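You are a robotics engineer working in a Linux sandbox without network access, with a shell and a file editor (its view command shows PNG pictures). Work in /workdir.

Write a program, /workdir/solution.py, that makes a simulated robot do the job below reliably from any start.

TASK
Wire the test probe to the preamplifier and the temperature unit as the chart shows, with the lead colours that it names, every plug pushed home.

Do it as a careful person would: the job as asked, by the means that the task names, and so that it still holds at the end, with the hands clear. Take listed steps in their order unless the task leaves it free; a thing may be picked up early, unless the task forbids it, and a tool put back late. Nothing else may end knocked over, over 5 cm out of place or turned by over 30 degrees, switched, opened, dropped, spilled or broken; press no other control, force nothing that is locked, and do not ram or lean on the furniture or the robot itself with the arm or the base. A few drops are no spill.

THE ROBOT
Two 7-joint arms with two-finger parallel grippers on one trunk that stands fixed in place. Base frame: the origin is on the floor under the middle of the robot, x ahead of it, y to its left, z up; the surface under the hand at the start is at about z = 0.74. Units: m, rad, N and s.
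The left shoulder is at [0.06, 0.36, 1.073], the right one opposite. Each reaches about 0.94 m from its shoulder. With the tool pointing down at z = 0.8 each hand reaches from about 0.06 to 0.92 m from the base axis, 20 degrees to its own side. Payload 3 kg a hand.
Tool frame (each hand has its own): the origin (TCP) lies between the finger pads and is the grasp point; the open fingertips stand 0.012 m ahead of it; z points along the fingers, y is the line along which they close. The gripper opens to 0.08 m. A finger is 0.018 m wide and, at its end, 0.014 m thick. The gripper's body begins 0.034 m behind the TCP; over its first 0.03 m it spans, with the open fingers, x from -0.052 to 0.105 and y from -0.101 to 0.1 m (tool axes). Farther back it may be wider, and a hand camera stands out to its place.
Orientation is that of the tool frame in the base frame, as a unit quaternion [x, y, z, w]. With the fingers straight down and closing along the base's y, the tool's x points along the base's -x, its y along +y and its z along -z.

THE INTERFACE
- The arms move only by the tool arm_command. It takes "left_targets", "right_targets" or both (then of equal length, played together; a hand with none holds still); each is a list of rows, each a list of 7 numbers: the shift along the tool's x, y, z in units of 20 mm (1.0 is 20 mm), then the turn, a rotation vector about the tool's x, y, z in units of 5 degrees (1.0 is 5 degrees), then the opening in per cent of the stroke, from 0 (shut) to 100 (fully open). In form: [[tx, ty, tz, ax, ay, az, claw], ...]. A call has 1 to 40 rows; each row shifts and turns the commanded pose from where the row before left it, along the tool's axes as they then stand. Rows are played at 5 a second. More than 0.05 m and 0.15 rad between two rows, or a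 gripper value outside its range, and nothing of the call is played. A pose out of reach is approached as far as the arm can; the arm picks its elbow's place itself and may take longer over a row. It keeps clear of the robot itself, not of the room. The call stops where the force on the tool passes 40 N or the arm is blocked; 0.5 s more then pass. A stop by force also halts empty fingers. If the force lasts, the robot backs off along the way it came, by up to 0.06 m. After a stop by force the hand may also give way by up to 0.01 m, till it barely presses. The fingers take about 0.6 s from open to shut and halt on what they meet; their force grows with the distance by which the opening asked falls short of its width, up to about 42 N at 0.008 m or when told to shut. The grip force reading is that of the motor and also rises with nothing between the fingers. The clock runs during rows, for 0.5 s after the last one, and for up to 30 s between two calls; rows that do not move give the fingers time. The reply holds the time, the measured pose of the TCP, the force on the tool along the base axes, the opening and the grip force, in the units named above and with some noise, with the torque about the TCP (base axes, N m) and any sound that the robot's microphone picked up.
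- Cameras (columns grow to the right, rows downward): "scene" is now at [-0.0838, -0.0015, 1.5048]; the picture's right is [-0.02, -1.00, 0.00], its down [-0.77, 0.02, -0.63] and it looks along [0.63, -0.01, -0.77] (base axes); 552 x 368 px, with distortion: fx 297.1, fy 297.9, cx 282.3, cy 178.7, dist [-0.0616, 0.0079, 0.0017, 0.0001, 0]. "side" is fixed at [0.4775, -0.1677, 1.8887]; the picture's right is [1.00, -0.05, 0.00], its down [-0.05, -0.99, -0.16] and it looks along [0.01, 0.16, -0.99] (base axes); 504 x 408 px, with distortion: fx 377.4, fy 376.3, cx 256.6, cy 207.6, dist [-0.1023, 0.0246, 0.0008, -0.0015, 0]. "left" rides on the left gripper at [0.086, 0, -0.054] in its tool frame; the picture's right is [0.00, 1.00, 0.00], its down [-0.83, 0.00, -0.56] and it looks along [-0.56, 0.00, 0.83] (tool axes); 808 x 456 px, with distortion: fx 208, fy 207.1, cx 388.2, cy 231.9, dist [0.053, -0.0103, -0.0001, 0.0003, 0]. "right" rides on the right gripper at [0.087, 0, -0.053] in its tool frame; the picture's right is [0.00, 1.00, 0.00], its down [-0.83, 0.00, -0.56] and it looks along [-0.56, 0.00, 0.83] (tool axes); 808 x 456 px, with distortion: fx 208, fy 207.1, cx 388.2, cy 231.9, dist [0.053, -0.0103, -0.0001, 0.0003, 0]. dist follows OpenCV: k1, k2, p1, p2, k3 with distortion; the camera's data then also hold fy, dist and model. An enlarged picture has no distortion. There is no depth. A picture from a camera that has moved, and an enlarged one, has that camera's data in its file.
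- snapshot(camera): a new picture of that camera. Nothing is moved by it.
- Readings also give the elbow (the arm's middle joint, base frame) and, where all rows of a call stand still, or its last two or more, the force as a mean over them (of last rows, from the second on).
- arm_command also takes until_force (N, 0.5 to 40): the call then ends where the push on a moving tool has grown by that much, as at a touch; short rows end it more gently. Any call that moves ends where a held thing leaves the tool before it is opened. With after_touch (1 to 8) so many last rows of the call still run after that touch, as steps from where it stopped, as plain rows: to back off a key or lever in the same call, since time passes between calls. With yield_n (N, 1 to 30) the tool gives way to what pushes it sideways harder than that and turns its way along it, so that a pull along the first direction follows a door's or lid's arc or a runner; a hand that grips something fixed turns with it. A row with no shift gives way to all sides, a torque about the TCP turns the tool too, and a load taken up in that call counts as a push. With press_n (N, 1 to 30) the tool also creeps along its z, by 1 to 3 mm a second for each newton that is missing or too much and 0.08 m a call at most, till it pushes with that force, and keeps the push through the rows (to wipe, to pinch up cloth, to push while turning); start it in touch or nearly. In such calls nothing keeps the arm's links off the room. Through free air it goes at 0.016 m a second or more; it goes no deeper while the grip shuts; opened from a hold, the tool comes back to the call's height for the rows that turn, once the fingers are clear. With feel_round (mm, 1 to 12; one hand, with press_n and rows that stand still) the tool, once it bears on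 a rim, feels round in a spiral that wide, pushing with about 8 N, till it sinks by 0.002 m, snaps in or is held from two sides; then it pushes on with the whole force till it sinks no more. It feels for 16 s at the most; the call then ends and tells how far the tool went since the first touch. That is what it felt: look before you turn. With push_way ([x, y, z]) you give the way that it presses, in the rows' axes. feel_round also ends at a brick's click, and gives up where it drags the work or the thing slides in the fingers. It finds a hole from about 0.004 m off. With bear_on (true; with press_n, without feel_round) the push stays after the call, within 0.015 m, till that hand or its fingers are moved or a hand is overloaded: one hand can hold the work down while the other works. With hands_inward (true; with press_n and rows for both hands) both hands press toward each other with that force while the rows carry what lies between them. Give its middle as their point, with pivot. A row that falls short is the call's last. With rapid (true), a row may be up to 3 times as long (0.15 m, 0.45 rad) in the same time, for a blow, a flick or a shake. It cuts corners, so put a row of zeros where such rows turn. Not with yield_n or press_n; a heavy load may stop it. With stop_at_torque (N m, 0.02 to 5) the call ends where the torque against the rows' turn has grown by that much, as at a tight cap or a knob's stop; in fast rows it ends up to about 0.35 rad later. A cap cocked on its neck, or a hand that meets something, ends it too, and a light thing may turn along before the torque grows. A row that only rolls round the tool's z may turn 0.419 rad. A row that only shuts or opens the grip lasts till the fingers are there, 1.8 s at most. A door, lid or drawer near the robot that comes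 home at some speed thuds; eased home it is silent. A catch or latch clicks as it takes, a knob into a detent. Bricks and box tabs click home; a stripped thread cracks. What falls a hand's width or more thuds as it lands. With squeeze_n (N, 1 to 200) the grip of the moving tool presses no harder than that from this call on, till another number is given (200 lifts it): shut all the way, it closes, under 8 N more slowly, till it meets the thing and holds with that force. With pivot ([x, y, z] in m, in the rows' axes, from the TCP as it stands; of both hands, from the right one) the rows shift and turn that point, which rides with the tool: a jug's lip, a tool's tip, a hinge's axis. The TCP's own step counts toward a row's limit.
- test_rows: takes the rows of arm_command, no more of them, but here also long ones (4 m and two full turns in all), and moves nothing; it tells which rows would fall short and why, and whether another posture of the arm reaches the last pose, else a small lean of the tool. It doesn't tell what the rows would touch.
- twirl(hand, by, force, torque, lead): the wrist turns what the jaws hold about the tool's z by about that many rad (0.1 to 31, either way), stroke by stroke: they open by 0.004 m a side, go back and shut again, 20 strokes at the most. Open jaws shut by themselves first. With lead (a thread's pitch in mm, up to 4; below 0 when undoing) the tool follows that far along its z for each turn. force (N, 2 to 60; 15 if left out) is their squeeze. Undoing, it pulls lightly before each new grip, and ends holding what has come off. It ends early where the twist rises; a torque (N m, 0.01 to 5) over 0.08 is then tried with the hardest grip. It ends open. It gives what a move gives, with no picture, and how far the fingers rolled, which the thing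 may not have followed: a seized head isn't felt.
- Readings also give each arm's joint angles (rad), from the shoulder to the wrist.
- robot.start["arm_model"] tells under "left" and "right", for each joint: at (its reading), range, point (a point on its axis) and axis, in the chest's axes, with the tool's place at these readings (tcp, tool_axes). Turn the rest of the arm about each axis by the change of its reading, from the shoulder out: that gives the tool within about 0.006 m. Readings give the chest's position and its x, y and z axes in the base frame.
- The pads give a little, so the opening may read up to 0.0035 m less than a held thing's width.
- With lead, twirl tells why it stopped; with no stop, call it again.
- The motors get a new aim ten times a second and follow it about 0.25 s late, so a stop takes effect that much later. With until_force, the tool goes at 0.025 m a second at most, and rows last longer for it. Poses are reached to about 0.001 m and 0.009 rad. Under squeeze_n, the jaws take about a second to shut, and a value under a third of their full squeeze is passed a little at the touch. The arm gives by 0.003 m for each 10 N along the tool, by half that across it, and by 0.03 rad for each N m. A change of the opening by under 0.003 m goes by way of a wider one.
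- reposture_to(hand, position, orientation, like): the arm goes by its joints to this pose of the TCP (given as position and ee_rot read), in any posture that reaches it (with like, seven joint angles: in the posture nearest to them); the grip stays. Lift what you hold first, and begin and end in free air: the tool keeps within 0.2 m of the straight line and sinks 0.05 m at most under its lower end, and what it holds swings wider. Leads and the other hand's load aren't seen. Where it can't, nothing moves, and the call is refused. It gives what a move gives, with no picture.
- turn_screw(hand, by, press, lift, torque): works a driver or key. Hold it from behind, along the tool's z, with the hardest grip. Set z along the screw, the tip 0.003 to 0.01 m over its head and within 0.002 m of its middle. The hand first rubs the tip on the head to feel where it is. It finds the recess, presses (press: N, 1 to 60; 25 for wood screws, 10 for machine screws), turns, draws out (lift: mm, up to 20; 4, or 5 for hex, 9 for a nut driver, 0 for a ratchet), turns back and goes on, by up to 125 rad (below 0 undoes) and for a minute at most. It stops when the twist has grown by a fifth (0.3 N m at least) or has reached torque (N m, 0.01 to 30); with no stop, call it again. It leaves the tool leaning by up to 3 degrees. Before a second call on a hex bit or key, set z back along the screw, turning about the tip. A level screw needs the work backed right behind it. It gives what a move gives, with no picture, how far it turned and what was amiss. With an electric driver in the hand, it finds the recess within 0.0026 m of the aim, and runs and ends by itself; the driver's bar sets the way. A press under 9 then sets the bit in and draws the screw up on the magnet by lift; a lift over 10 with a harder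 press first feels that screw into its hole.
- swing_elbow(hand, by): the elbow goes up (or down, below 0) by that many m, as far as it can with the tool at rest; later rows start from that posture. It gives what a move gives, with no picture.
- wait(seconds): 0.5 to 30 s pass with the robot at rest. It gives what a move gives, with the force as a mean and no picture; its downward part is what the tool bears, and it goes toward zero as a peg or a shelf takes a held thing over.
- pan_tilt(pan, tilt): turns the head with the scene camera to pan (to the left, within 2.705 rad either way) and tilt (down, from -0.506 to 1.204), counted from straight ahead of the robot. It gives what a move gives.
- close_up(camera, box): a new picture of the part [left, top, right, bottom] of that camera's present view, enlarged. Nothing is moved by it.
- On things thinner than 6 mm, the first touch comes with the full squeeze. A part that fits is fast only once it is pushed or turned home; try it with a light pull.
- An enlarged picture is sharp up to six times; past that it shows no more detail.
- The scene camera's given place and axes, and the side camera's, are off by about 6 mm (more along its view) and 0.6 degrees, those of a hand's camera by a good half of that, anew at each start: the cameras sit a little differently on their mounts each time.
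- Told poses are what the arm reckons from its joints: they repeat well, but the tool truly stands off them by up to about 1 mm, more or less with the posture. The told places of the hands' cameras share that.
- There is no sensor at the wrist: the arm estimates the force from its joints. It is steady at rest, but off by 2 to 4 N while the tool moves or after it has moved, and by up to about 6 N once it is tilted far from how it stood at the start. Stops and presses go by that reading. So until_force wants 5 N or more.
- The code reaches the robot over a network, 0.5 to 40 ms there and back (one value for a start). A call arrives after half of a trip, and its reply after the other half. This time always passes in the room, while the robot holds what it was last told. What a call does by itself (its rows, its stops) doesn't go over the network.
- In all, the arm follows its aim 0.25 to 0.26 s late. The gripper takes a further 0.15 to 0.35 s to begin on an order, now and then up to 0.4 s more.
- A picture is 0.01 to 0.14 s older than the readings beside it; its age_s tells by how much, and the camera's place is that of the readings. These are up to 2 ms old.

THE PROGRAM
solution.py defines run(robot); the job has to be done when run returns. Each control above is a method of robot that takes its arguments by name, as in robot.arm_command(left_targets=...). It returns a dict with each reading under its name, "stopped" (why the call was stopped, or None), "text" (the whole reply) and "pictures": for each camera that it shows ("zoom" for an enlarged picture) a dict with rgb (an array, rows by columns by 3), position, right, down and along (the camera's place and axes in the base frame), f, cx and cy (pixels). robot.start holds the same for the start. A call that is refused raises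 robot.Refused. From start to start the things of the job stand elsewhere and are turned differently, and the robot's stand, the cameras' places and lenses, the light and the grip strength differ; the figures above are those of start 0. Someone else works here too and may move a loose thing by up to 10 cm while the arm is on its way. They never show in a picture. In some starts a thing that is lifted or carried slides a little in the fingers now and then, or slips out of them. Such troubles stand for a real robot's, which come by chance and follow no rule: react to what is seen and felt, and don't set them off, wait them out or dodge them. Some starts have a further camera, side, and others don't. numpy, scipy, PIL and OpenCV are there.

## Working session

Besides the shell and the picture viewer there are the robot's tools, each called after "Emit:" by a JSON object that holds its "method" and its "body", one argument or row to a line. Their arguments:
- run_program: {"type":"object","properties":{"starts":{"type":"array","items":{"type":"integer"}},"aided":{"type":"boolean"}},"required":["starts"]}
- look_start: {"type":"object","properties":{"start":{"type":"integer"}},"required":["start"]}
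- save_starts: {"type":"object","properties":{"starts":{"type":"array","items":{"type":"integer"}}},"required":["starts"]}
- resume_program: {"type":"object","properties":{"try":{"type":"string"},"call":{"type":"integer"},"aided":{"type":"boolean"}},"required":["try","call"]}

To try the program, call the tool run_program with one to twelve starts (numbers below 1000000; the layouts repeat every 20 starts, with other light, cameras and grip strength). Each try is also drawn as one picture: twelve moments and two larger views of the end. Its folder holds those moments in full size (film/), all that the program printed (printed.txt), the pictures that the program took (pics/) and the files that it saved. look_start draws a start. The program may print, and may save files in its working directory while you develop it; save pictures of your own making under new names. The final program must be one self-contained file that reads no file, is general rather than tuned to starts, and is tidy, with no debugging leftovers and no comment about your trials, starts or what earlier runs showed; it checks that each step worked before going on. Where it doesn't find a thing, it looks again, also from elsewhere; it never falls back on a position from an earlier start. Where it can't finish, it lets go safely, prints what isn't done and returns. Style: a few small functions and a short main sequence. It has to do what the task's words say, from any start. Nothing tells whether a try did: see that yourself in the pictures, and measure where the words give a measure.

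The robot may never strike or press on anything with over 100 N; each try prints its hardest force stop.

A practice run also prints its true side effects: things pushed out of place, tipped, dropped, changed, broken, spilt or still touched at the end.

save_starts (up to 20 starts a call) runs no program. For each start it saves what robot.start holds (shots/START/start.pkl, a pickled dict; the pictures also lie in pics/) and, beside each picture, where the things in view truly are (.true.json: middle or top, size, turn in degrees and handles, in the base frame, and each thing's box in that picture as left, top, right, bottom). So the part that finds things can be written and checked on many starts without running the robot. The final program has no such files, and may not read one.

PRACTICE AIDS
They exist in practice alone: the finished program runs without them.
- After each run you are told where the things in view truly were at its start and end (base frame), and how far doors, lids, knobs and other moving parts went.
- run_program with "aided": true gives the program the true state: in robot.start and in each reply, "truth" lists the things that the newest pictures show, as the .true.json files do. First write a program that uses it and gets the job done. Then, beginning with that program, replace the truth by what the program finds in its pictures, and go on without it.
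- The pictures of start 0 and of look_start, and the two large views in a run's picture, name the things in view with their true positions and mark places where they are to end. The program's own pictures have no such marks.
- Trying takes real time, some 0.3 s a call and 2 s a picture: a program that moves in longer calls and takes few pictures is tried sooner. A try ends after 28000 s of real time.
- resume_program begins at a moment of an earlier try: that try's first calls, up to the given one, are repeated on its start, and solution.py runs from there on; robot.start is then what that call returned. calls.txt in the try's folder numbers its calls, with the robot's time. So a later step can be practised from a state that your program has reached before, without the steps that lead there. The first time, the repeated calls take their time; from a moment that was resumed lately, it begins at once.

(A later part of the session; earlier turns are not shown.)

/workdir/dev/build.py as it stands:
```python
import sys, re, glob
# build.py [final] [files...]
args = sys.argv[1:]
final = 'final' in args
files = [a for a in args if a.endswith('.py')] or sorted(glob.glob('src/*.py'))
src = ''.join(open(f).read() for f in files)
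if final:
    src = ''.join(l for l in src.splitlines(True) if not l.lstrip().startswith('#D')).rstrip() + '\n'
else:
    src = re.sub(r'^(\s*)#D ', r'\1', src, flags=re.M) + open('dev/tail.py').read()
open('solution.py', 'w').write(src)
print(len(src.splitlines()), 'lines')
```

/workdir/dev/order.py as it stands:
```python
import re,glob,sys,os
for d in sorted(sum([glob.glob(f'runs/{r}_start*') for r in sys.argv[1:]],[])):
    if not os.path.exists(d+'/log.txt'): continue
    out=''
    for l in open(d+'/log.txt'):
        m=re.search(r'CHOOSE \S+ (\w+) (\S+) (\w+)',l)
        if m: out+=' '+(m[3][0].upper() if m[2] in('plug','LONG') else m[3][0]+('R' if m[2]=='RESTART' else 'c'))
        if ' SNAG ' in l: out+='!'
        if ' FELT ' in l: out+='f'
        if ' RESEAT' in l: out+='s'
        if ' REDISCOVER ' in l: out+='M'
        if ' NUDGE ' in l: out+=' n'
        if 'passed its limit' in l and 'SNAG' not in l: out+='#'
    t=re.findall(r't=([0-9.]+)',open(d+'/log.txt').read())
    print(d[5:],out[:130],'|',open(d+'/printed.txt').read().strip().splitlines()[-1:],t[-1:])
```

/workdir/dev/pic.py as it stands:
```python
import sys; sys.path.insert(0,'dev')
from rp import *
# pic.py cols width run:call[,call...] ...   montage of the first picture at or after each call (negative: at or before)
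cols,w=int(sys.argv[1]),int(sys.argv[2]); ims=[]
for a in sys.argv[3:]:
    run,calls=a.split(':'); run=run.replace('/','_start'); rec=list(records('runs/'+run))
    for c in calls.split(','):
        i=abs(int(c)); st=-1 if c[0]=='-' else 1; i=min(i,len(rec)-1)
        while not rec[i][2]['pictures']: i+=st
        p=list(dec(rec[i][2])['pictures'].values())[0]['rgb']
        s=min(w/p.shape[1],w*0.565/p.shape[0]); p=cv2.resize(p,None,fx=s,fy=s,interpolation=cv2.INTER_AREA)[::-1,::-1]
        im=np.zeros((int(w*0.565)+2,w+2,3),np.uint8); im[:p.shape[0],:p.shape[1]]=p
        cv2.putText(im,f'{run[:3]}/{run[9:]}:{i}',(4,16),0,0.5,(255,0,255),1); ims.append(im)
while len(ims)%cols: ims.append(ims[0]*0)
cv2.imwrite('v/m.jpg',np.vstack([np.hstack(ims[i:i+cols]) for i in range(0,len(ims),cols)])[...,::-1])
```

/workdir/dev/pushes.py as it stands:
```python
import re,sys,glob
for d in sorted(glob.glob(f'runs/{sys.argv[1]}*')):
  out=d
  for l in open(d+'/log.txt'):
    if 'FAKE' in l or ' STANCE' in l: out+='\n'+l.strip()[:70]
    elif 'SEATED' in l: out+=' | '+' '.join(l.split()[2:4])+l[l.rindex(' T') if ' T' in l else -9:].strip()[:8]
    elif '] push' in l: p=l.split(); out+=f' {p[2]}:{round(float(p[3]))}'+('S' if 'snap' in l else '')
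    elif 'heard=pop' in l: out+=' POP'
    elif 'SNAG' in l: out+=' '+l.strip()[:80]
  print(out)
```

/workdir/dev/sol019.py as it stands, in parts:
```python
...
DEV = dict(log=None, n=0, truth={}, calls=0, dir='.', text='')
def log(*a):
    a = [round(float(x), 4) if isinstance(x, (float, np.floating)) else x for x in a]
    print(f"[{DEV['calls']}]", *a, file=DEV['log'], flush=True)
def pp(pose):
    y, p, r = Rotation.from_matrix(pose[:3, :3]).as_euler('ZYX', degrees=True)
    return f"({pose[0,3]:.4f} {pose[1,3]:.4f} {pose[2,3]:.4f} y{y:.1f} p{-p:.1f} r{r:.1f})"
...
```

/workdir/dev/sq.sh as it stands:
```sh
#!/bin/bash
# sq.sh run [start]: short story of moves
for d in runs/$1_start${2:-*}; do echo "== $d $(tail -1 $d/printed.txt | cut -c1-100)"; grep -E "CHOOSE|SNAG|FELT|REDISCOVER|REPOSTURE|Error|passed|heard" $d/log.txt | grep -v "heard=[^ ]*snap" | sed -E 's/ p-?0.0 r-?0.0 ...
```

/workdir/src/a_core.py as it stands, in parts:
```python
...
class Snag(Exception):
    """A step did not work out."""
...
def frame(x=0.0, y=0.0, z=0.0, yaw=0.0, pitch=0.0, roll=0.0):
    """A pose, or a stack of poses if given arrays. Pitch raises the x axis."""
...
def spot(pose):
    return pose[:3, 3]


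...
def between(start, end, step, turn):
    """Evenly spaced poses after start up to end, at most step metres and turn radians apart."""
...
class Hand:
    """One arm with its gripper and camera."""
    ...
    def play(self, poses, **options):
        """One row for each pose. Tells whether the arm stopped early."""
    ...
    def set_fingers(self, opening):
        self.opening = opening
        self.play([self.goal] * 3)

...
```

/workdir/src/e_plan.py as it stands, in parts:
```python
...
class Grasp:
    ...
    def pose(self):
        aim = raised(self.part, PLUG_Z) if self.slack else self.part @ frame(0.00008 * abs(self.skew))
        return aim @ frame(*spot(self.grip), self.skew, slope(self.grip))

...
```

Emit:
{"method": "run_program", "body": {
  "starts": [40,41,42,43,47,48,49,50]
}}

```text
start 40: the program ran to its end; ended at 904 s after 517 calls; force stops 0; side effects: none; picture: runs/028_start40/film.png
truly, at the start (base frame, m): blue lead middle [0.381, 0.192, 0.743]; blue plug middle [0.485, 0.294, 0.748], turned -73.0 degrees; blue plug middle [0.525, 0.168, 0.748], turned -73.0 degrees; red lead middle [0.399, 0.036, 0.743]; red plug middle [0.539, 0.076, 0.748], turned -101.0 degrees; red plug middle [0.513, -0.054, 0.748], turned -102.0 degrees; yellow lead middle [0.362, -0.055, 0.744]; yellow plug middle [0.497, -0.01, 0.748], turned -100.0 degrees; yellow plug middle [0.484, -0.141, 0.748], turned -99.0 degrees; green lead middle [0.413, -0.199, 0.743]; green plug middle [0.562, -0.177, 0.748], turned -113.0 degrees; green plug middle [0.511, -0.298, 0.748], turned -113.0 degrees; preamplifier middle [0.699, 0.181, 0.793], turned -82.0 degrees; temperature unit middle [0.724, -0.322, 0.793], turned -105.0 degrees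; test probe middle [0.707, -0.088, 0.88], turned -85.0 degrees
truly, at the end (base frame, m): blue lead middle [0.496, 0.028, 0.757]; blue plug middle [0.613, 0.143, 0.785], turned -82.0 degrees; blue plug middle [0.619, -0.071, 0.784], turned -85.0 degrees; red lead middle [0.512, -0.223, 0.76]; red plug middle [0.629, -0.17, 0.785], turned -85.0 degrees; red plug middle [0.646, -0.265, 0.785], turned -105.0 degrees; yellow lead middle [0.513, 0.026, 0.759]; yellow plug middle [0.606, 0.193, 0.785], turned -82.0 degrees; yellow plug middle [0.625, -0.12, 0.785], turned -85.0 degrees; green lead middle [0.492, 0.016, 0.76]; green plug middle [0.62, 0.094, 0.784], turned -82.0 degrees; green plug middle [0.615, -0.021, 0.784], turned -85.0 degrees; temperature unit middle [0.724, -0.322, 0.793], turned -105.0 degrees
wired 9 moves 0 snags

start 41: the program ran to its end; ended at 1218 s after 740 calls; force stops 0; side effects: none; picture: runs/028_start41/film.png
truly, at the start (base frame, m): blue lead middle [0.326, 0.208, 0.744]; blue plug middle [0.454, 0.278, 0.748], turned -88.0 degrees; blue plug middle [0.458, 0.148, 0.748], turned -88.0 degrees; red lead middle [0.371, 0.117, 0.743]; red plug middle [0.501, 0.183, 0.748], turned -90.0 degrees; red plug middle [0.501, 0.05, 0.748], turned -90.0 degrees; yellow lead middle [0.412, -0.161, 0.744]; yellow plug middle [0.476, -0.029, 0.748], turned -54.0 degrees; yellow plug middle [0.554, -0.136, 0.748], turned -54.0 degrees; green lead middle [0.409, -0.252, 0.743]; green plug middle [0.537, -0.183, 0.748], turned -88.0 degrees; green plug middle [0.54, -0.315, 0.748], turned -89.0 degrees; temperature unit middle [0.692, -0.233, 0.793], turned -104.0 degrees; preamplifier middle [0.707, 0.286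, 0.793], turned -89.0 degrees; test probe middle [0.705, 0.015, 0.88], turned -90.0 degrees
truly, at the end (base frame, m): blue lead middle [0.501, 0.132, 0.757]; blue plug middle [0.62, 0.04, 0.784], turned 91.0 degrees; blue plug middle [0.617, 0.259, 0.784], turned -89.0 degrees; red lead middle [0.491, -0.1, 0.759]; red plug middle [0.62, -0.06, 0.785], turned -90.0 degrees; red plug middle [0.611, -0.178, 0.784], turned -103.0 degrees; yellow lead middle [0.514, 0.148, 0.762]; yellow plug middle [0.616, 0.309, 0.785], turned -88.0 degrees; yellow plug middle [0.62, -0.01, 0.785], turned -91.0 degrees; green lead middle [0.509, 0.158, 0.763]; green plug middle [0.62, 0.09, 0.785], turned -90.0 degrees; green plug middle [0.618, 0.209, 0.785], turned -88.0 degrees; preamplifier middle [0.707, 0.286, 0.793], turned -89.0 degrees
wired 16 moves 6 snags

start 42: the program ran to its end; ended at 957 s after 555 calls; force stops 0; side effects: none; picture: runs/028_start42/film.png
truly, at the start (base frame, m): blue lead middle [0.311, 0.259, 0.743]; blue plug middle [0.447, 0.31, 0.748], turned -96.0 degrees; blue plug middle [0.433, 0.18, 0.748], turned -96.0 degrees; red lead middle [0.384, 0.001, 0.744]; red plug middle [0.526, 0.049, 0.748], turned -97.0 degrees; red plug middle [0.497, -0.087, 0.748], turned -99.0 degrees; yellow lead middle [0.378, -0.137, 0.743]; yellow plug middle [0.48, -0.031, 0.748], turned -72.0 degrees; yellow plug middle [0.522, -0.161, 0.748], turned -72.0 degrees; green lead middle [0.32, -0.238, 0.744]; green plug middle [0.463, -0.218, 0.748], turned -109.0 degrees; green plug middle [0.421, -0.343, 0.748], turned -109.0 degrees; temperature unit middle [0.668, -0.256, 0.793], turned -98.0 degrees; preamplifier middle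 [0.643, 0.243, 0.793], turned -81.0 degrees; test probe middle [0.664, -0.012, 0.88], turned -91.0 degrees; wiring chart middle [0.847, 0.207, 0.903], turned -91.0 degrees
truly, at the end (base frame, m): blue lead middle [0.446, 0.097, 0.756]; blue plug middle [0.558, 0.203, 0.784], turned -81.0 degrees; blue plug middle [0.579, 0.015, 0.784], turned -91.0 degrees; red lead middle [0.453, -0.138, 0.759]; red plug middle [0.577, -0.085, 0.785], turned -91.0 degrees; red plug middle [0.583, -0.21, 0.785], turned -97.0 degrees; yellow lead middle [0.453, 0.103, 0.76]; yellow plug middle [0.55, 0.253, 0.785], turned -80.0 degrees; yellow plug middle [0.578, -0.034, 0.785], turned -93.0 degrees; green lead middle [0.447, 0.089, 0.763]; green plug middle [0.58, 0.065, 0.784], turned 90.0 degrees; green plug middle [0.566, 0.154, 0.785], turned 100.0 degrees; preamplifier middle [0.643, 0.243, 0.793], turned -81.0 degrees; temperature unit middle [0.668, -0.256, 0.793], turned -98.0 degrees
wired 10 moves 1 snags

start 43: the program ran to its end; ended at 836 s after 494 calls; force stops 0; side effects: none; picture: runs/028_start43/film.png
truly, at the start (base frame, m): blue lead middle [0.341, 0.323, 0.743]; blue plug middle [0.436, 0.433, 0.748], turned -68.0 degrees; blue plug middle [0.486, 0.311, 0.748], turned -68.0 degrees; red lead middle [0.301, 0.01, 0.743]; red plug middle [0.406, 0.112, 0.748], turned -73.0 degrees; red plug middle [0.443, -0.014, 0.748], turned -75.0 degrees; yellow lead middle [0.401, -0.001, 0.744]; yellow plug middle [0.517, 0.086, 0.748], turned -81.0 degrees; yellow plug middle [0.54, -0.043, 0.748], turned -80.0 degrees; green lead middle [0.324, -0.237, 0.743]; green plug middle [0.413, -0.121, 0.748], turned -64.0 degrees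; green plug middle [0.47, -0.24, 0.748], turned -64.0 degrees; preamplifier middle [0.651, 0.336, 0.793], turned -88.0 degrees; temperature unit middle [0.658, -0.146, 0.793], turned -89.0 degrees; test probe middle [0.658, 0.083, 0.88], turned -89.0 degrees; wiring chart middle [0.846, 0.325, 0.903], turned -90.0 degrees
truly, at the end (base frame, m): blue lead middle [0.448, 0.187, 0.758]; blue plug middle [0.573, 0.107, 0.784], turned 94.0 degrees; blue plug middle [0.561, 0.308, 0.785], turned -88.0 degrees; red lead middle [0.445, -0.048, 0.758]; red plug middle [0.574, 0.007, 0.784], turned -90.0 degrees; red plug middle [0.568, -0.113, 0.785], turned -89.0 degrees; yellow lead middle [0.458, 0.208, 0.764]; yellow plug middle [0.56, 0.358, 0.785], turned -87.0 degrees; yellow plug middle [0.573, 0.057, 0.784], turned -90.0 degrees; green lead middle [0.462, 0.227, 0.777]; green plug middle [0.563, 0.258, 0.784], turned 94.0 degrees; green plug middle [0.572, 0.157, 0.785], turned -89.0 degrees; preamplifier middle [0.651, 0.336, 0.793], turned -88.0 degrees
wired 8 moves 0 snags

start 47: the program ran to its end; ended at 1045 s after 587 calls; force stops 0; side effects: none; picture: runs/028_start47/film.png
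truly, at the start (base frame, m): blue lead middle [0.306, 0.261, 0.744]; blue plug middle [0.399, 0.374, 0.748], turned -67.0 degrees; blue plug middle [0.451, 0.252, 0.748], turned -64.0 degrees; red lead middle [0.391, 0.152, 0.743]; red plug middle [0.526, 0.2, 0.748], turned -100.0 degrees; red plug middle [0.512, 0.069, 0.748], turned -95.0 degrees; yellow lead middle [0.359, -0.031, 0.743]; yellow plug middle [0.495, 0.021, 0.748], turned -96.0 degrees; yellow plug middle [0.481, -0.111, 0.748], turned -96.0 degrees; green lead middle [0.37, -0.231, 0.743]; green plug middle [0.515, -0.218, 0.748], turned -112.0 degrees; green plug middle [0.466, -0.341, 0.748], turned -112.0 degrees; preamplifier middle [0.662, 0.265, 0.793], turned -93.0 degrees; temperature unit middle [0.659, -0.219, 0.793], turned -108.0 degrees; test probe middle [0.664, 0.015, 0.88], turned -87.0 degrees
truly, at the end (base frame, m): blue lead middle [0.454, 0.134, 0.76]; blue plug middle [0.57, 0.244, 0.785], turned -93.0 degrees; blue plug middle [0.578, 0.035, 0.785], turned -87.0 degrees; red lead middle [0.458, -0.088, 0.776]; red plug middle [0.584, -0.159, 0.785], turned -107.0 degrees; red plug middle [0.583, -0.065, 0.784], turned 92.0 degrees; yellow lead middle [0.474, 0.138, 0.759]; yellow plug middle [0.573, 0.294, 0.785], turned -92.0 degrees; yellow plug middle [0.581, -0.015, 0.785], turned -87.0 degrees; green lead middle [0.449, 0.139, 0.781]; green plug middle [0.575, 0.085, 0.785], turned -87.0 degrees; green plug middle [0.568, 0.194, 0.785], turned 86.0 degrees; preamplifier middle [0.662, 0.265, 0.793], turned -93.0 degrees; temperature unit middle [0.659, -0.219, 0.793], turned -108.0 degrees
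wired 11 moves 1 snags

start 48: the program ran to its end; ended at 829 s after 493 calls; force stops 0; side effects: none; picture: runs/028_start48/film.png
truly, at the start (base frame, m): blue lead middle [0.4, 0.164, 0.744]; blue plug middle [0.533, 0.2, 0.748], turned -104.0 degrees; blue plug middle [0.521, 0.072, 0.748], turned -103.0 degrees; red lead middle [0.484, 0.158, 0.743]; red plug middle [0.619, 0.208, 0.748], turned -100.0 degrees; red plug middle [0.605, 0.076, 0.748], turned -96.0 degrees; yellow lead middle [0.441, -0.039, 0.743]; yellow plug middle [0.572, 0.025, 0.748], turned -91.0 degrees; yellow plug middle [0.57, -0.107, 0.748], turned -91.0 degrees; green lead middle [0.471, -0.335, 0.743]; green plug middle [0.575, -0.232, 0.748], turned -72.0 degrees; green plug middle [0.615, -0.357, 0.748], turned -72.0 degrees; preamplifier middle [0.754, 0.231, 0.793], turned -87.0 degrees; wiring chart middle [0.949, 0.24, 0.903], turned -90.0 degrees; temperature unit middle [0.813, -0.252, 0.793], turned -89.0 degrees; test probe middle [0.766, -0.03, 0.88], turned -92.0 degrees
truly, at the end (base frame, m): blue lead middle [0.578, 0.104, 0.759]; blue plug middle [0.682, -0.002, 0.784], turned -93.0 degrees; blue plug middle [0.665, 0.201, 0.785], turned -87.0 degrees; red lead middle [0.575, -0.167, 0.76]; red plug middle [0.679, -0.102, 0.785], turned -92.0 degrees; red plug middle [0.722, -0.218, 0.785], turned -89.0 degrees; yellow lead middle [0.565, 0.097, 0.761]; yellow plug middle [0.662, 0.251, 0.785], turned -86.0 degrees; yellow plug middle [0.68, -0.052, 0.785], turned -92.0 degrees; green lead middle [0.548, 0.092, 0.774]; green plug middle [0.683, 0.047, 0.785], turned 88.0 degrees; green plug middle [0.667, 0.152, 0.784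], turned -88.0 degrees
wired 8 moves 0 snags

start 49: the program ran to its end; ended at 823 s after 485 calls; force stops 0; side effects: none; picture: runs/028_start49/film.png
truly, at the start (base frame, m): blue lead middle [0.356, 0.175, 0.743]; blue plug middle [0.493, 0.222, 0.748], turned -98.0 degrees; blue plug middle [0.475, 0.091, 0.748], turned -98.0 degrees; red lead middle [0.324, -0.054, 0.744]; red plug middle [0.461, 0.022, 0.748], turned -85.0 degrees; red plug middle [0.446, -0.124, 0.748], turned -88.0 degrees; yellow lead middle [0.357, -0.168, 0.743]; yellow plug middle [0.448, -0.053, 0.748], turned -68.0 degrees; yellow plug middle [0.502, -0.175, 0.748], turned -65.0 degrees; green lead middle [0.341, -0.392, 0.743]; green plug middle [0.483, -0.361, 0.748], turned -105.0 degrees; green plug middle [0.45, -0.488, 0.748], turned -105.0 degrees; preamplifier middle [0.636, 0.139, 0.793], turned -84.0 degrees; test probe middle [0.646, -0.115, 0.88], turned -86.0 degrees; wiring chart middle [0.835, 0.148, 0.903], turned -89.0 degrees; temperature unit middle [0.656, -0.36, 0.793], turned -93.0 degrees
truly, at the end (base frame, m): blue lead middle [0.432, -0.002, 0.76]; blue plug middle [0.549, 0.105, 0.785], turned -84.0 degrees; blue plug middle [0.56, -0.095, 0.785], turned -86.0 degrees; red lead middle [0.44, -0.261, 0.76]; red plug middle [0.566, -0.195, 0.785], turned -86.0 degrees; red plug middle [0.567, -0.321, 0.785], turned -93.0 degrees; yellow lead middle [0.447, 0.003, 0.762]; yellow plug middle [0.563, -0.145, 0.785], turned -87.0 degrees; yellow plug middle [0.544, 0.154, 0.784], turned 96.0 degrees; green lead middle [0.428, -0.003, 0.778]; green plug middle [0.556, -0.045, 0.785], turned -87.0 degrees; green plug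 middle [0.554, 0.055, 0.784], turned 95.0 degrees; temperature unit middle [0.656, -0.36, 0.793], turned -93.0 degrees
wired 8 moves 0 snags

start 50: the program ran to its end; ended at 994 s after 572 calls; force stops 0; side effects: none; picture: runs/028_start50/film.png
truly, at the start (base frame, m): blue lead middle [0.27, 0.158, 0.741]; blue plug middle [0.415, 0.154, 0.748], turned -118.0 degrees; blue plug middle [0.353, 0.038, 0.748], turned -118.0 degrees; red lead middle [0.329, -0.016, 0.743]; red plug middle [0.444, 0.073, 0.748], turned -79.0 degrees; red plug middle [0.469, -0.056, 0.748], turned -79.0 degrees; yellow lead middle [0.356, -0.155, 0.743]; yellow plug middle [0.492, -0.106, 0.748], turned -97.0 degrees; yellow plug middle [0.476, -0.237, 0.748], turned -97.0 degrees; green lead middle [0.423, -0.386, 0.743]; green plug middle [0.558, -0.333, 0.748], turned -96.0 degrees; green plug middle [0.545, -0.465, 0.748], turned -96.0 degrees; preamplifier middle [0.639, 0.166, 0.793], turned -90.0 degrees; wiring chart middle [0.848, 0.177, 0.903], turned -91.0 degrees; temperature unit middle [0.737, -0.305, 0.793], turned -100.0 degrees; test probe middle [0.655, -0.085, 0.88], turned -90.0 degrees
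truly, at the end (base frame, m): blue lead middle [0.443, 0.022, 0.771]; blue plug middle [0.57, -0.06, 0.785], turned 92.0 degrees; blue plug middle [0.549, 0.14, 0.785], turned -89.0 degrees; red lead middle [0.5, -0.2, 0.766]; red plug middle [0.654, -0.255, 0.785], turned -100.0 degrees; red plug middle [0.57, -0.16, 0.785], turned -89.0 degrees; yellow lead middle [0.452, 0.038, 0.759]; yellow plug middle [0.548, 0.19, 0.785], turned -88.0 degrees; yellow plug middle [0.57, -0.109, 0.785], turned -91.0 degrees; green lead middle [0.433, 0.029, 0.762]; green plug middle [0.549, 0.09, 0.785], turned -90.0 degrees; green plug middle [0.57, -0.01, 0.785], turned -90.0 degrees
wired 10 moves 1 snags
```

```bash
cd /workdir; python3 dev/order.py 028
```

```text
028_start40  R R Y yc Y B B G G | ['wired 9 moves 0 snags'] ['904.4']
028_start41  R R! rc! R! rR R B B Y yc! yc! Y! yR Y G G | ['wired 16 moves 6 snags'] ['1217.8']
028_start42  R R B B Y Y G! gc G Gf | ['wired 10 moves 1 snags'] ['957.2']
028_start43  R R B B Y Y G G | ['wired 8 moves 0 snags'] ['836.4']
028_start47  R R Y Y! yc Y G G bc B B | ['wired 11 moves 1 snags'] ['1045.1']
028_start48  R R B B Y Y G G | ['wired 8 moves 0 snags'] ['829.2']
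028_start49  R R Y Y B Bf G G | ['wired 8 moves 0 snags'] ['823.1']
028_start50  R R B B Y Y G gc! gR G | ['wired 10 moves 1 snags'] ['993.9']
```

```bash
cd /workdir && for s in 41 42 47 50; do W=135 dev/sq.sh 028 $s | grep -v REPO | grep -B1 -A1 -E "SNAG|FELT|==" | grep -v "^--"; done; python3 dev/land.py 028 | awk '$NF !~ /^plug|^LONG/'
```

```text
== runs/028_start41 wired 16 moves 6 snags
[58] CHOOSE -0.858 right LONG red (0.498 0.050 y-0.7) (0.626 -0.182)
[114] CHOOSE -7.493 right plug red (0.451 -0.075 y8.5) skew -30 clutter 0.043 (0.633 -0.059)
[120] SNAG another lead is in the way of the fingers
[134] CHOOSE -5.005 right cable0.055 red (0.397 -0.086 0.744 y17.1) clutter 0.046 None
[140] SNAG another lead is in the way of the fingers
[154] CHOOSE -4.693 right plug red (0.451 -0.074 y7.8) skew -30 clutter 0.040 (0.633 -0.059)
[165] SNAG something is in the way of the fingers
[179] CHOOSE -3.015 right RESTART red (0.611 -0.179 0.784 y-13.7 p0.0 r2.0) (0.626 -0.182)
[451] CHOOSE -7.032 left cable0.065 yellow (0.384 0.157 0.742 y-46.7) None
[457] SNAG another lead is in the way of the fingers
[471] CHOOSE -5.113 left cable0.085 yellow (0.376 0.180 y-57.8) None
[482] SNAG the fingers did not close on the one thing
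[496] CHOOSE -4.862 left plug yellow (0.439 0.128 y4.9) skew -45 clutter 0.043 (0.633 -0.009)
[502] SNAG another lead is in the way of the fingers
[516] CHOOSE -3.032 left RESTART yellow (0.615 0.309) (0.630 0.309 0.784 y1.4)
== runs/028_start42 wired 10 moves 1 snags
[58] CHOOSE -0.583 right LONG red (0.497 -0.086 y-9.0) (0.598 -0.211)
[386] CHOOSE 1.931 right plug green (0.461 -0.222 y-20.4) skew -30 clutter 0.034 (0.581 0.156)
[392] SNAG another lead is in the way of the fingers
[416] CHOOSE 3.073 right cable0.075 green (0.352 -0.317 y-22.8) None
[506] CHOOSE -7.713 right LONG green (0.457 -0.159 y-50.8) skew 30 (0.593 0.064)
[532] FELT oints allow a turn about the tool's z of: [2.094, -3.665]
heard: snap
== runs/028_start47 wired 11 moves 1 snags
[60] CHOOSE -1.015 left LONG red (0.525 0.198 y-9.9) (0.597 -0.162)
[225] CHOOSE -7.055 right plug yellow (0.398 -0.066 y-77.1) skew -30 clutter 0.030 (0.595 -0.014)
[231] SNAG another lead is in the way of the fingers
[245] CHOOSE -6.062 right cable0.065 yellow (0.382 -0.001 0.742 y-76.4) None
== runs/028_start50 wired 10 moves 1 snags
[58] CHOOSE -1.070 right plug red (0.470 -0.057 y11.7) (0.585 -0.160)
[440] CHOOSE -6.110 left cable0.115 green (0.340 0.020 y43.6) clutter 0.006 None
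[450] SNAG something is in the way of the fingers
[464] CHOOSE -3.971 right RESTART green (0.569 -0.010) (0.584 -0.010 0.785 y0.1)
028/40 y l - plan   -9  28 end   -3  34 y  55 cabley
028/41 y l - plan  -10  17 end  -19  18 y   2 cabley
028/50 g r + plan  -19  19 end  -16  10 y  44 cableg
```

```bash
cd /workdir && python3 dev/pic.py 4 390 028_start41:-112,-120,-140,-165,-442,-457,-482,-502 028_start42:-384,-392 028_start47:-223,-231 028_start50:-432,-438,-450 028_start40:-216
```

```text
(no output)
```

View /workdir/v/m.jpg

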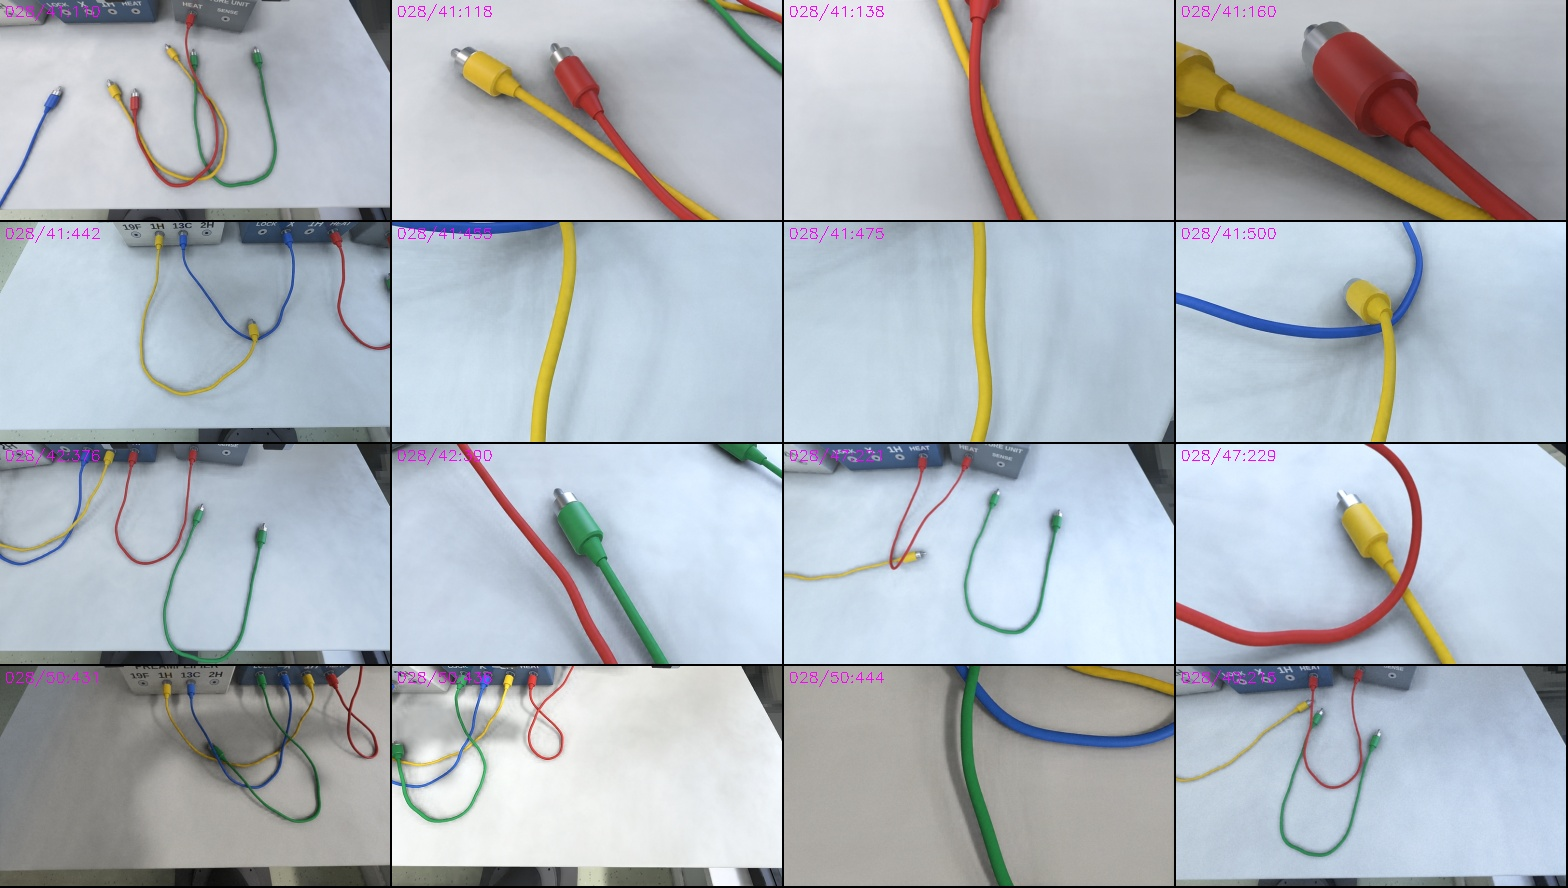

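```bash
cd /workdir && grep -h "SNAG" runs/*/log.txt | sed -E 's/^\[[0-9]+\] //; s/row [0-9]+//; s/(left|right)//g' | cut -c1-110 | sort | uniq -c | sort -rn; grep -l "slipped" runs/*/log.txt; grep -ho "stopped in row.*" runs/*/log.txt | sed -E 's/row [0-9]+ \(\w+ hand\)//' | cut -c1-70 | sort | uniq -c; grep -h "heard=" runs/*/log.txt | sed 's/.*heard=//' | sort | uniq -c; grep -c REDISCOVER runs/*/log.txt | grep -v ":0"
```

```text
     35 SNAG another lead is in the way of the fingers
     34 SNAG something is in the way of the fingers
     34 SNAG no lead can be taken
     26 SNAG the plug did not go in
     16 SNAG there is no room for the hand
     13 SNAG the  arm did not arrive (stopped in  ( hand): the force on the tool passed its limit at 40 N (the reading
     13 SNAG the  arm did not arrive (stopped in  ( hand): the force on the tool changed by as much as was asked; the 
     12 SNAG the plug is no longer there
     11 SNAG the  arm did not arrive (out of reach)
     10 SNAG the  arm did not arrive (stopped in  ( hand): the arm was blocked; the commanded pose is now the measured
      5 SNAG the fingers did not close on the one thing
      3 SNAG2 the  arm found no way (it found no way there; nothing moved)
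      2 SNAG the  arm did not arrive (stopped in  ( hand): the arm was blocked (forearm on something outside); the com
      1 SNAG2 no plug can be taken
      1 SNAG the fingers did not close on a plug in the socket
      1 SNAG the cable is no longer there
runs/019_start10/log.txt
runs/019_start13/log.txt
runs/019_start19/log.txt
runs/019_start5/log.txt
runs/019_start6/log.txt
     24 stopped in : it sank and bears again, or is held from two sides; the c
      4 stopped in : the arm was blocked (forearm on something outside); the c
     20 stopped in : the arm was blocked; the commanded pose is now the measur
     99 stopped in : the force on the tool changed by as much as was asked; th
     64 stopped in : the force on the tool passed its limit at 40 N (the readi
     36 pop
      1 pop hardest press of base, trunk or arm so far=43 N stops so far=16, the hardest at 40 N
      1 pop stopped in row 3 (left hand)=the force on the tool changed by as much as was asked; the commanded pose now lies on the row's line, as far along as the tool got
      1 pop stops so far=2, the hardest at 40 N
      1 pop, thud, thud
    382 snap
      2 snap hardest press of base, trunk or arm so far=43 N stops so far=14, the hardest at 40 N
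      2 snap hardest press of base, trunk or arm so far=43 N stops so far=16, the hardest at 40 N
      2 snap hardest press of base, trunk or arm so far=43 N stops so far=17, the hardest at 40 N
      4 snap stops so far=1, the hardest at 40 N
     11 snap stops so far=2, the hardest at 40 N
      4 snap stops so far=3, the hardest at 40 N
      2 snap stops so far=6, the hardest at 40 N
      2 thud
      1 thud stops so far=2, the hardest at 40 N
      1 thud, thud stops so far=2, the hardest at 40 N
runs/016_start10/log.txt:1
```

```bash
cd /workdir && python3 - <<'E'
import re,glob,numpy as np
for d in sorted(glob.glob('runs/02[23678]_*')+glob.glob('runs/019_*')):
    s=[(float(l.split()[4])*1000,float(l.split()[6][1:])) for l in open(d+'/log.txt') if ' SIGHT ' in l]
    print(d[5:],' '.join('%.0f/%.0f'%x for x in s[:16]))
E
```

```text
019_start10 0/3 -0/1 -0/-0 0/2 1/-4 -0/2 -0/3 1/2
019_start12 1/1 -0/-2 1/2 1/-1 1/-1 -1/3 -0/-1 2/-0
019_start13 1/1 0/3 0/5 1/-0 0/1 0/4 1/-0 1/3
019_start19 0/-0 -1/6 0/5 -1/9 2/1 1/-1 1/4 1/1 1/2 0/2
019_start5 -0/2 -0/2 1/4 0/3 -1/12 -0/1 2/5 0/-2
019_start6 1/-1 -0/-0 0/-2 0/-2 0/3 -0/1 2/-2 -0/4
022_start20 1/1 0/-1 -0/2 0/-0 2/4 -0/-0 1/3 -0/-1
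022_start21 0/1 1/-3 0/-0 0/3 -0/1 0/-2 1/-1 2/1 1/12 1/11 2/3 -2/6
022_start22 0/-0 1/-3 -0/-0 0/1 0/-0 2/-1 0/1 1/-2
022_start23 -3/7 -1/-1 -3/7 0/2 -0/-3 3/4 2/1 5/1 -3/-0 -3/7 -1/8 5/19 -2/4 -0/9 -0/3 -0/3
022_start35 0/-0 -0/-0 -0/1 -0/4 1/2 0/7 -0/1 1/-0 1/7 0/5 2/1 -1/-4 1/-0 0/7 -4/-7 2/-0
022_start36 0/3 0/2 1/4 1/-0 0/-0 1/-1 0/1 1/-1
022_start37 -1/2 0/-0 1/2 1/1 0/1 0/-1 -0/1 0/3
022_start38 1/4 0/1 1/2 0/1 1/1 0/-1 0/-0 0/2
023_start23 -3/3 -0/-2 0/-0 0/1 0/1 2/-3 0/-2 -2/-5
023_start24 0/-0 1/-1 0/2 1/-3 0/3 0/-1 -1/-0 -0/-0
023_start25 1/2 0/3 0/2 1/1 0/1 1/-1 1/3 0/-0
023_start26 -6/2 0/1 1/2 -0/1 -0/-0 0/-2 -0/3 1/4
023_start31 0/-0 0/-2 1/1 0/2 -0/5 1/-7
023_start34 0/1 0/-1 0/1 -0/-2 1/-7 0/1 0/-0 1/-1
023_start35 0/-1 1/1 0/4 1/-1 0/-1 -0/3 0/16 -0/12 1/-3 1/4 0/2
023_start39 0/-2 -1/-0 -0/2 -1/4 0/5 -1/4 -1/4 2/9 2/9 1/8 2/10 1/10 -0/9 2/13 2/12 -0/3
026_start26 1/-0 -0/2 -0/2 0/-0 -0/6 1/-2 -0/5 0/1 1/5 1/-5
027_start31 0/1 2/-11 0/-0 1/-7 1/2 0/-3 1/-1 1/-1 0/-0
028_start40 0/1 0/-2 1/-1 0/-1 0/-0 1/4 1/2 -0/-0
028_start41 0/-0 -0/3 1/1 -0/2 -0/1 0/-1 1/-0 0/2 1/-1 -1/1
028_start42 -1/3 0/-0 0/-7 -0/1 0/-0 0/-1 -2/1 0/-2
028_start43 1/-0 0/-0 1/-0 1/-5 0/-0 0/2 2/2 1/-5
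028_start47 1/7 0/-3 1/3 1/3 0/-2 -1/6 0/-0 0/-1
028_start48 0/-0 -0/-0 0/-1 0/-7 0/-0 -0/1 -2/2 0/-2
028_start49 1/1 -1/5 1/3 0/-1 -1/3 2/-0 0/-1 1/3
028_start50 -0/2 -0/2 0/2 0/-1 1/1 1/4 -0/1 -0/1 1/2
```

```bash
cd /workdir && grep -lE "hardest press|was blocked" runs/*/log.txt; grep -c "out of reach" runs/*/log.txt | grep -v ":0"; cat dev/elb.py; python3 dev/elb.py 028 2>&1 | tail -12; W=200 dev/sq.sh 028 | grep -c REPO; python3 dev/pushes.py 028_start42 | tail -2;  python3 dev/pushes.py 028_start49 | sed -n 7p
```

```text
runs/016_start6/log.txt
runs/010_start8/log.txt:14
runs/011_start2/log.txt:5
runs/015_start0/log.txt:1
runs/018_start9/log.txt:2
runs/020_start3/log.txt:2
runs/022_start23/log.txt:8
runs/025_start35/log.txt:1
runs/026_start26/log.txt:2
import sys; sys.path.insert(0,'dev')
from rp import *
import re
lim=float(sys.argv[2]) if len(sys.argv)>2 else 0.52
for d in sorted(glob.glob(f'runs/{sys.argv[1]}_start*')):
    rec=list(records(d)); 
    for s,sg in (('left',1),('right',-1)):
        prev=None; out=False; k=0
        for i,(n,kw,r) in enumerate(rec):
            if s+'_elbow' not in r: continue
            e=np.array(r[s+'_elbow'])
            if e[1]*sg>lim and not out and k<4:
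                k+=1
                print(d[5:],s[0],i,n[:5],'from',np.round(pp_,2),prev.round(2),'to',np.round(r[s+'_position'],2),e.round(2))
            out=e[1]*sg>lim; prev=e; pp_=r[s+'_position']
028_start42 l 256 arm_c from [0.54 0.2  0.87] [0.17 0.26 1.36] to [0.42 0.43 1.1 ] [-0.04  0.55  1.32]
028_start42 l 366 arm_c from [ 0.56 -0.03  0.87] [0.31 0.34 1.28] to [0.42 0.43 1.1 ] [-0.02  0.62  1.26]
028_start43 l 207 arm_c from [0.54 0.31 0.87] [0.2  0.42 1.36] to [0.42 0.43 1.1 ] [-0.04  0.56  1.31]
028_start43 l 368 arm_c from [0.55 0.06 0.87] [0.18 0.22 1.34] to [0.42 0.43 1.1 ] [-0.05  0.53  1.33]
028_start47 l 73 arm_c from [0.51 0.2  0.87] [0.21 0.44 1.35] to [0.51 0.2  1.27] [0.08 0.53 1.35]
028_start47 l 104 arm_c from [ 0.56 -0.16  0.87] [0.16 0.1  1.25] to [0.42 0.43 1.1 ] [-0.04  0.57  1.3 ]
028_start47 l 421 arm_c from [0.55 0.19 0.87] [0.19 0.29 1.36] to [0.42 0.43 1.1 ] [-0.05  0.54  1.32]
028_start47 l 519 arm_c from [0.55 0.24 0.87] [0.22 0.42 1.35] to [0.42 0.43 1.1 ] [-0.04  0.57  1.31]
028_start48 l 254 arm_c from [ 0.66 -0.    0.87] [0.21 0.14 1.27] to [0.42 0.43 1.1 ] [-0.04  0.56  1.31]
028_start50 l 261 arm_c from [ 0.55 -0.06  0.87] [0.16 0.14 1.3 ] to [0.42 0.43 1.1 ] [-0.04  0.57  1.3 ]
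028_start50 l 369 arm_c from [0.53 0.19 0.87] [0.18 0.27 1.37] to [0.42 0.43 1.1 ] [-0.05  0.53  1.33]
028_start50 l 555 arm_c from [0.53 0.09 0.87] [0.16 0.21 1.35] to [0.42 0.43 1.1 ] [-0.04  0.57  1.3 ]
28
[474] STANCE (0.5565 0.1524 0.7926 y9.7 p23.0 r-0.0) 0.0065 14.8:0 13.3:-1 11.3:-1 9.5:-1 8.0:1 6.5:3 5.3:5 4.4:8 3.9:9 1.9:6 0.8:6S -0.1:9 -0.1:13
[524] STANCE (0.5659 0.0649 0.7937 y-2.8 p27.9 r4.5) 0.008 14.8:0 13.1:0 11.2:3 10.0:6 8.8:8 5.3:0S 5.3:6 3.8:8 3.8:11 | green (-0.0014no truth | yellow (-0.0007no truth | blue (-0.0016no truth | green (-0.0018no truth | yellow (-0.0011no truth | red (-0.0012no truth | blue (-0.0018no truth | red (-0.0016no truth
[349] STANCE (0.5523 -0.0955 0.7931 y3.3 p23.0 r-0.0) 0.0061 15.4:0 13.1:1 12.4:3 10.6:5 9.6:7 8.9:10 5.3:0S 5.1:7 4.1:9 3.7:10
```

```bash
cd /workdir && cp -r src dev/src_v6 && cat > dev/x_drop.py <<'E'

_carry, _check, _prep = Hand.carry, check_box, prepare
def prepare(hands):
    DEV['rng'] = np.random.default_rng(int(abs(hands[0].pose[0, 3]) * 1e4))
    DEV['drops'] = 0; DEV['shifts'] = 0
    return _prep(hands)
def carry(self, *stations):
    rng = DEV['rng']
    for station in stations:
        if not self.empty and DEV['drops'] < 3 and rng.random() < 0.06 * norm(spot(station) - spot(self.goal)) / 0.15:
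            poses = between(self.goal, station, 0.02, 0.13)
            _carry(self, poses[rng.integers(len(poses))])
            DEV['drops'] += 1
            self.set_fingers(0.03); self.play([self.goal] * 4); self.set_fingers(0)
            log('DROP', pp(self.pose), self.width)
            raise Snag('dropped')
        _carry(self, station)
Hand.carry = carry
def check_box(hand, box, offset=0.0):
    rng = DEV['rng']
    if DEV['shifts'] < 2 and rng.random() < 0.2:
        DEV['shifts'] += 1
        a, d = rng.uniform(0, 6.28), rng.uniform(0.03, 0.09)
        was = box.pose
        box.pose = box.pose @ frame(min(d * np.cos(a), 0.04), d * np.sin(a), 0, rng.uniform(-15, 15))
        log('SHIFT', pp(was), pp(box.pose))
    return _check(hand, box, offset)
E
sed -i "s/if ' RESEAT' in l: out+='s'/if ' RESEAT' in l: out+='s'\n        if ' DROP ' in l: out+='D'/" dev/order.py; python3 dev/build.py src/*.py dev/x_drop.py
```

```text
1357 lines
```

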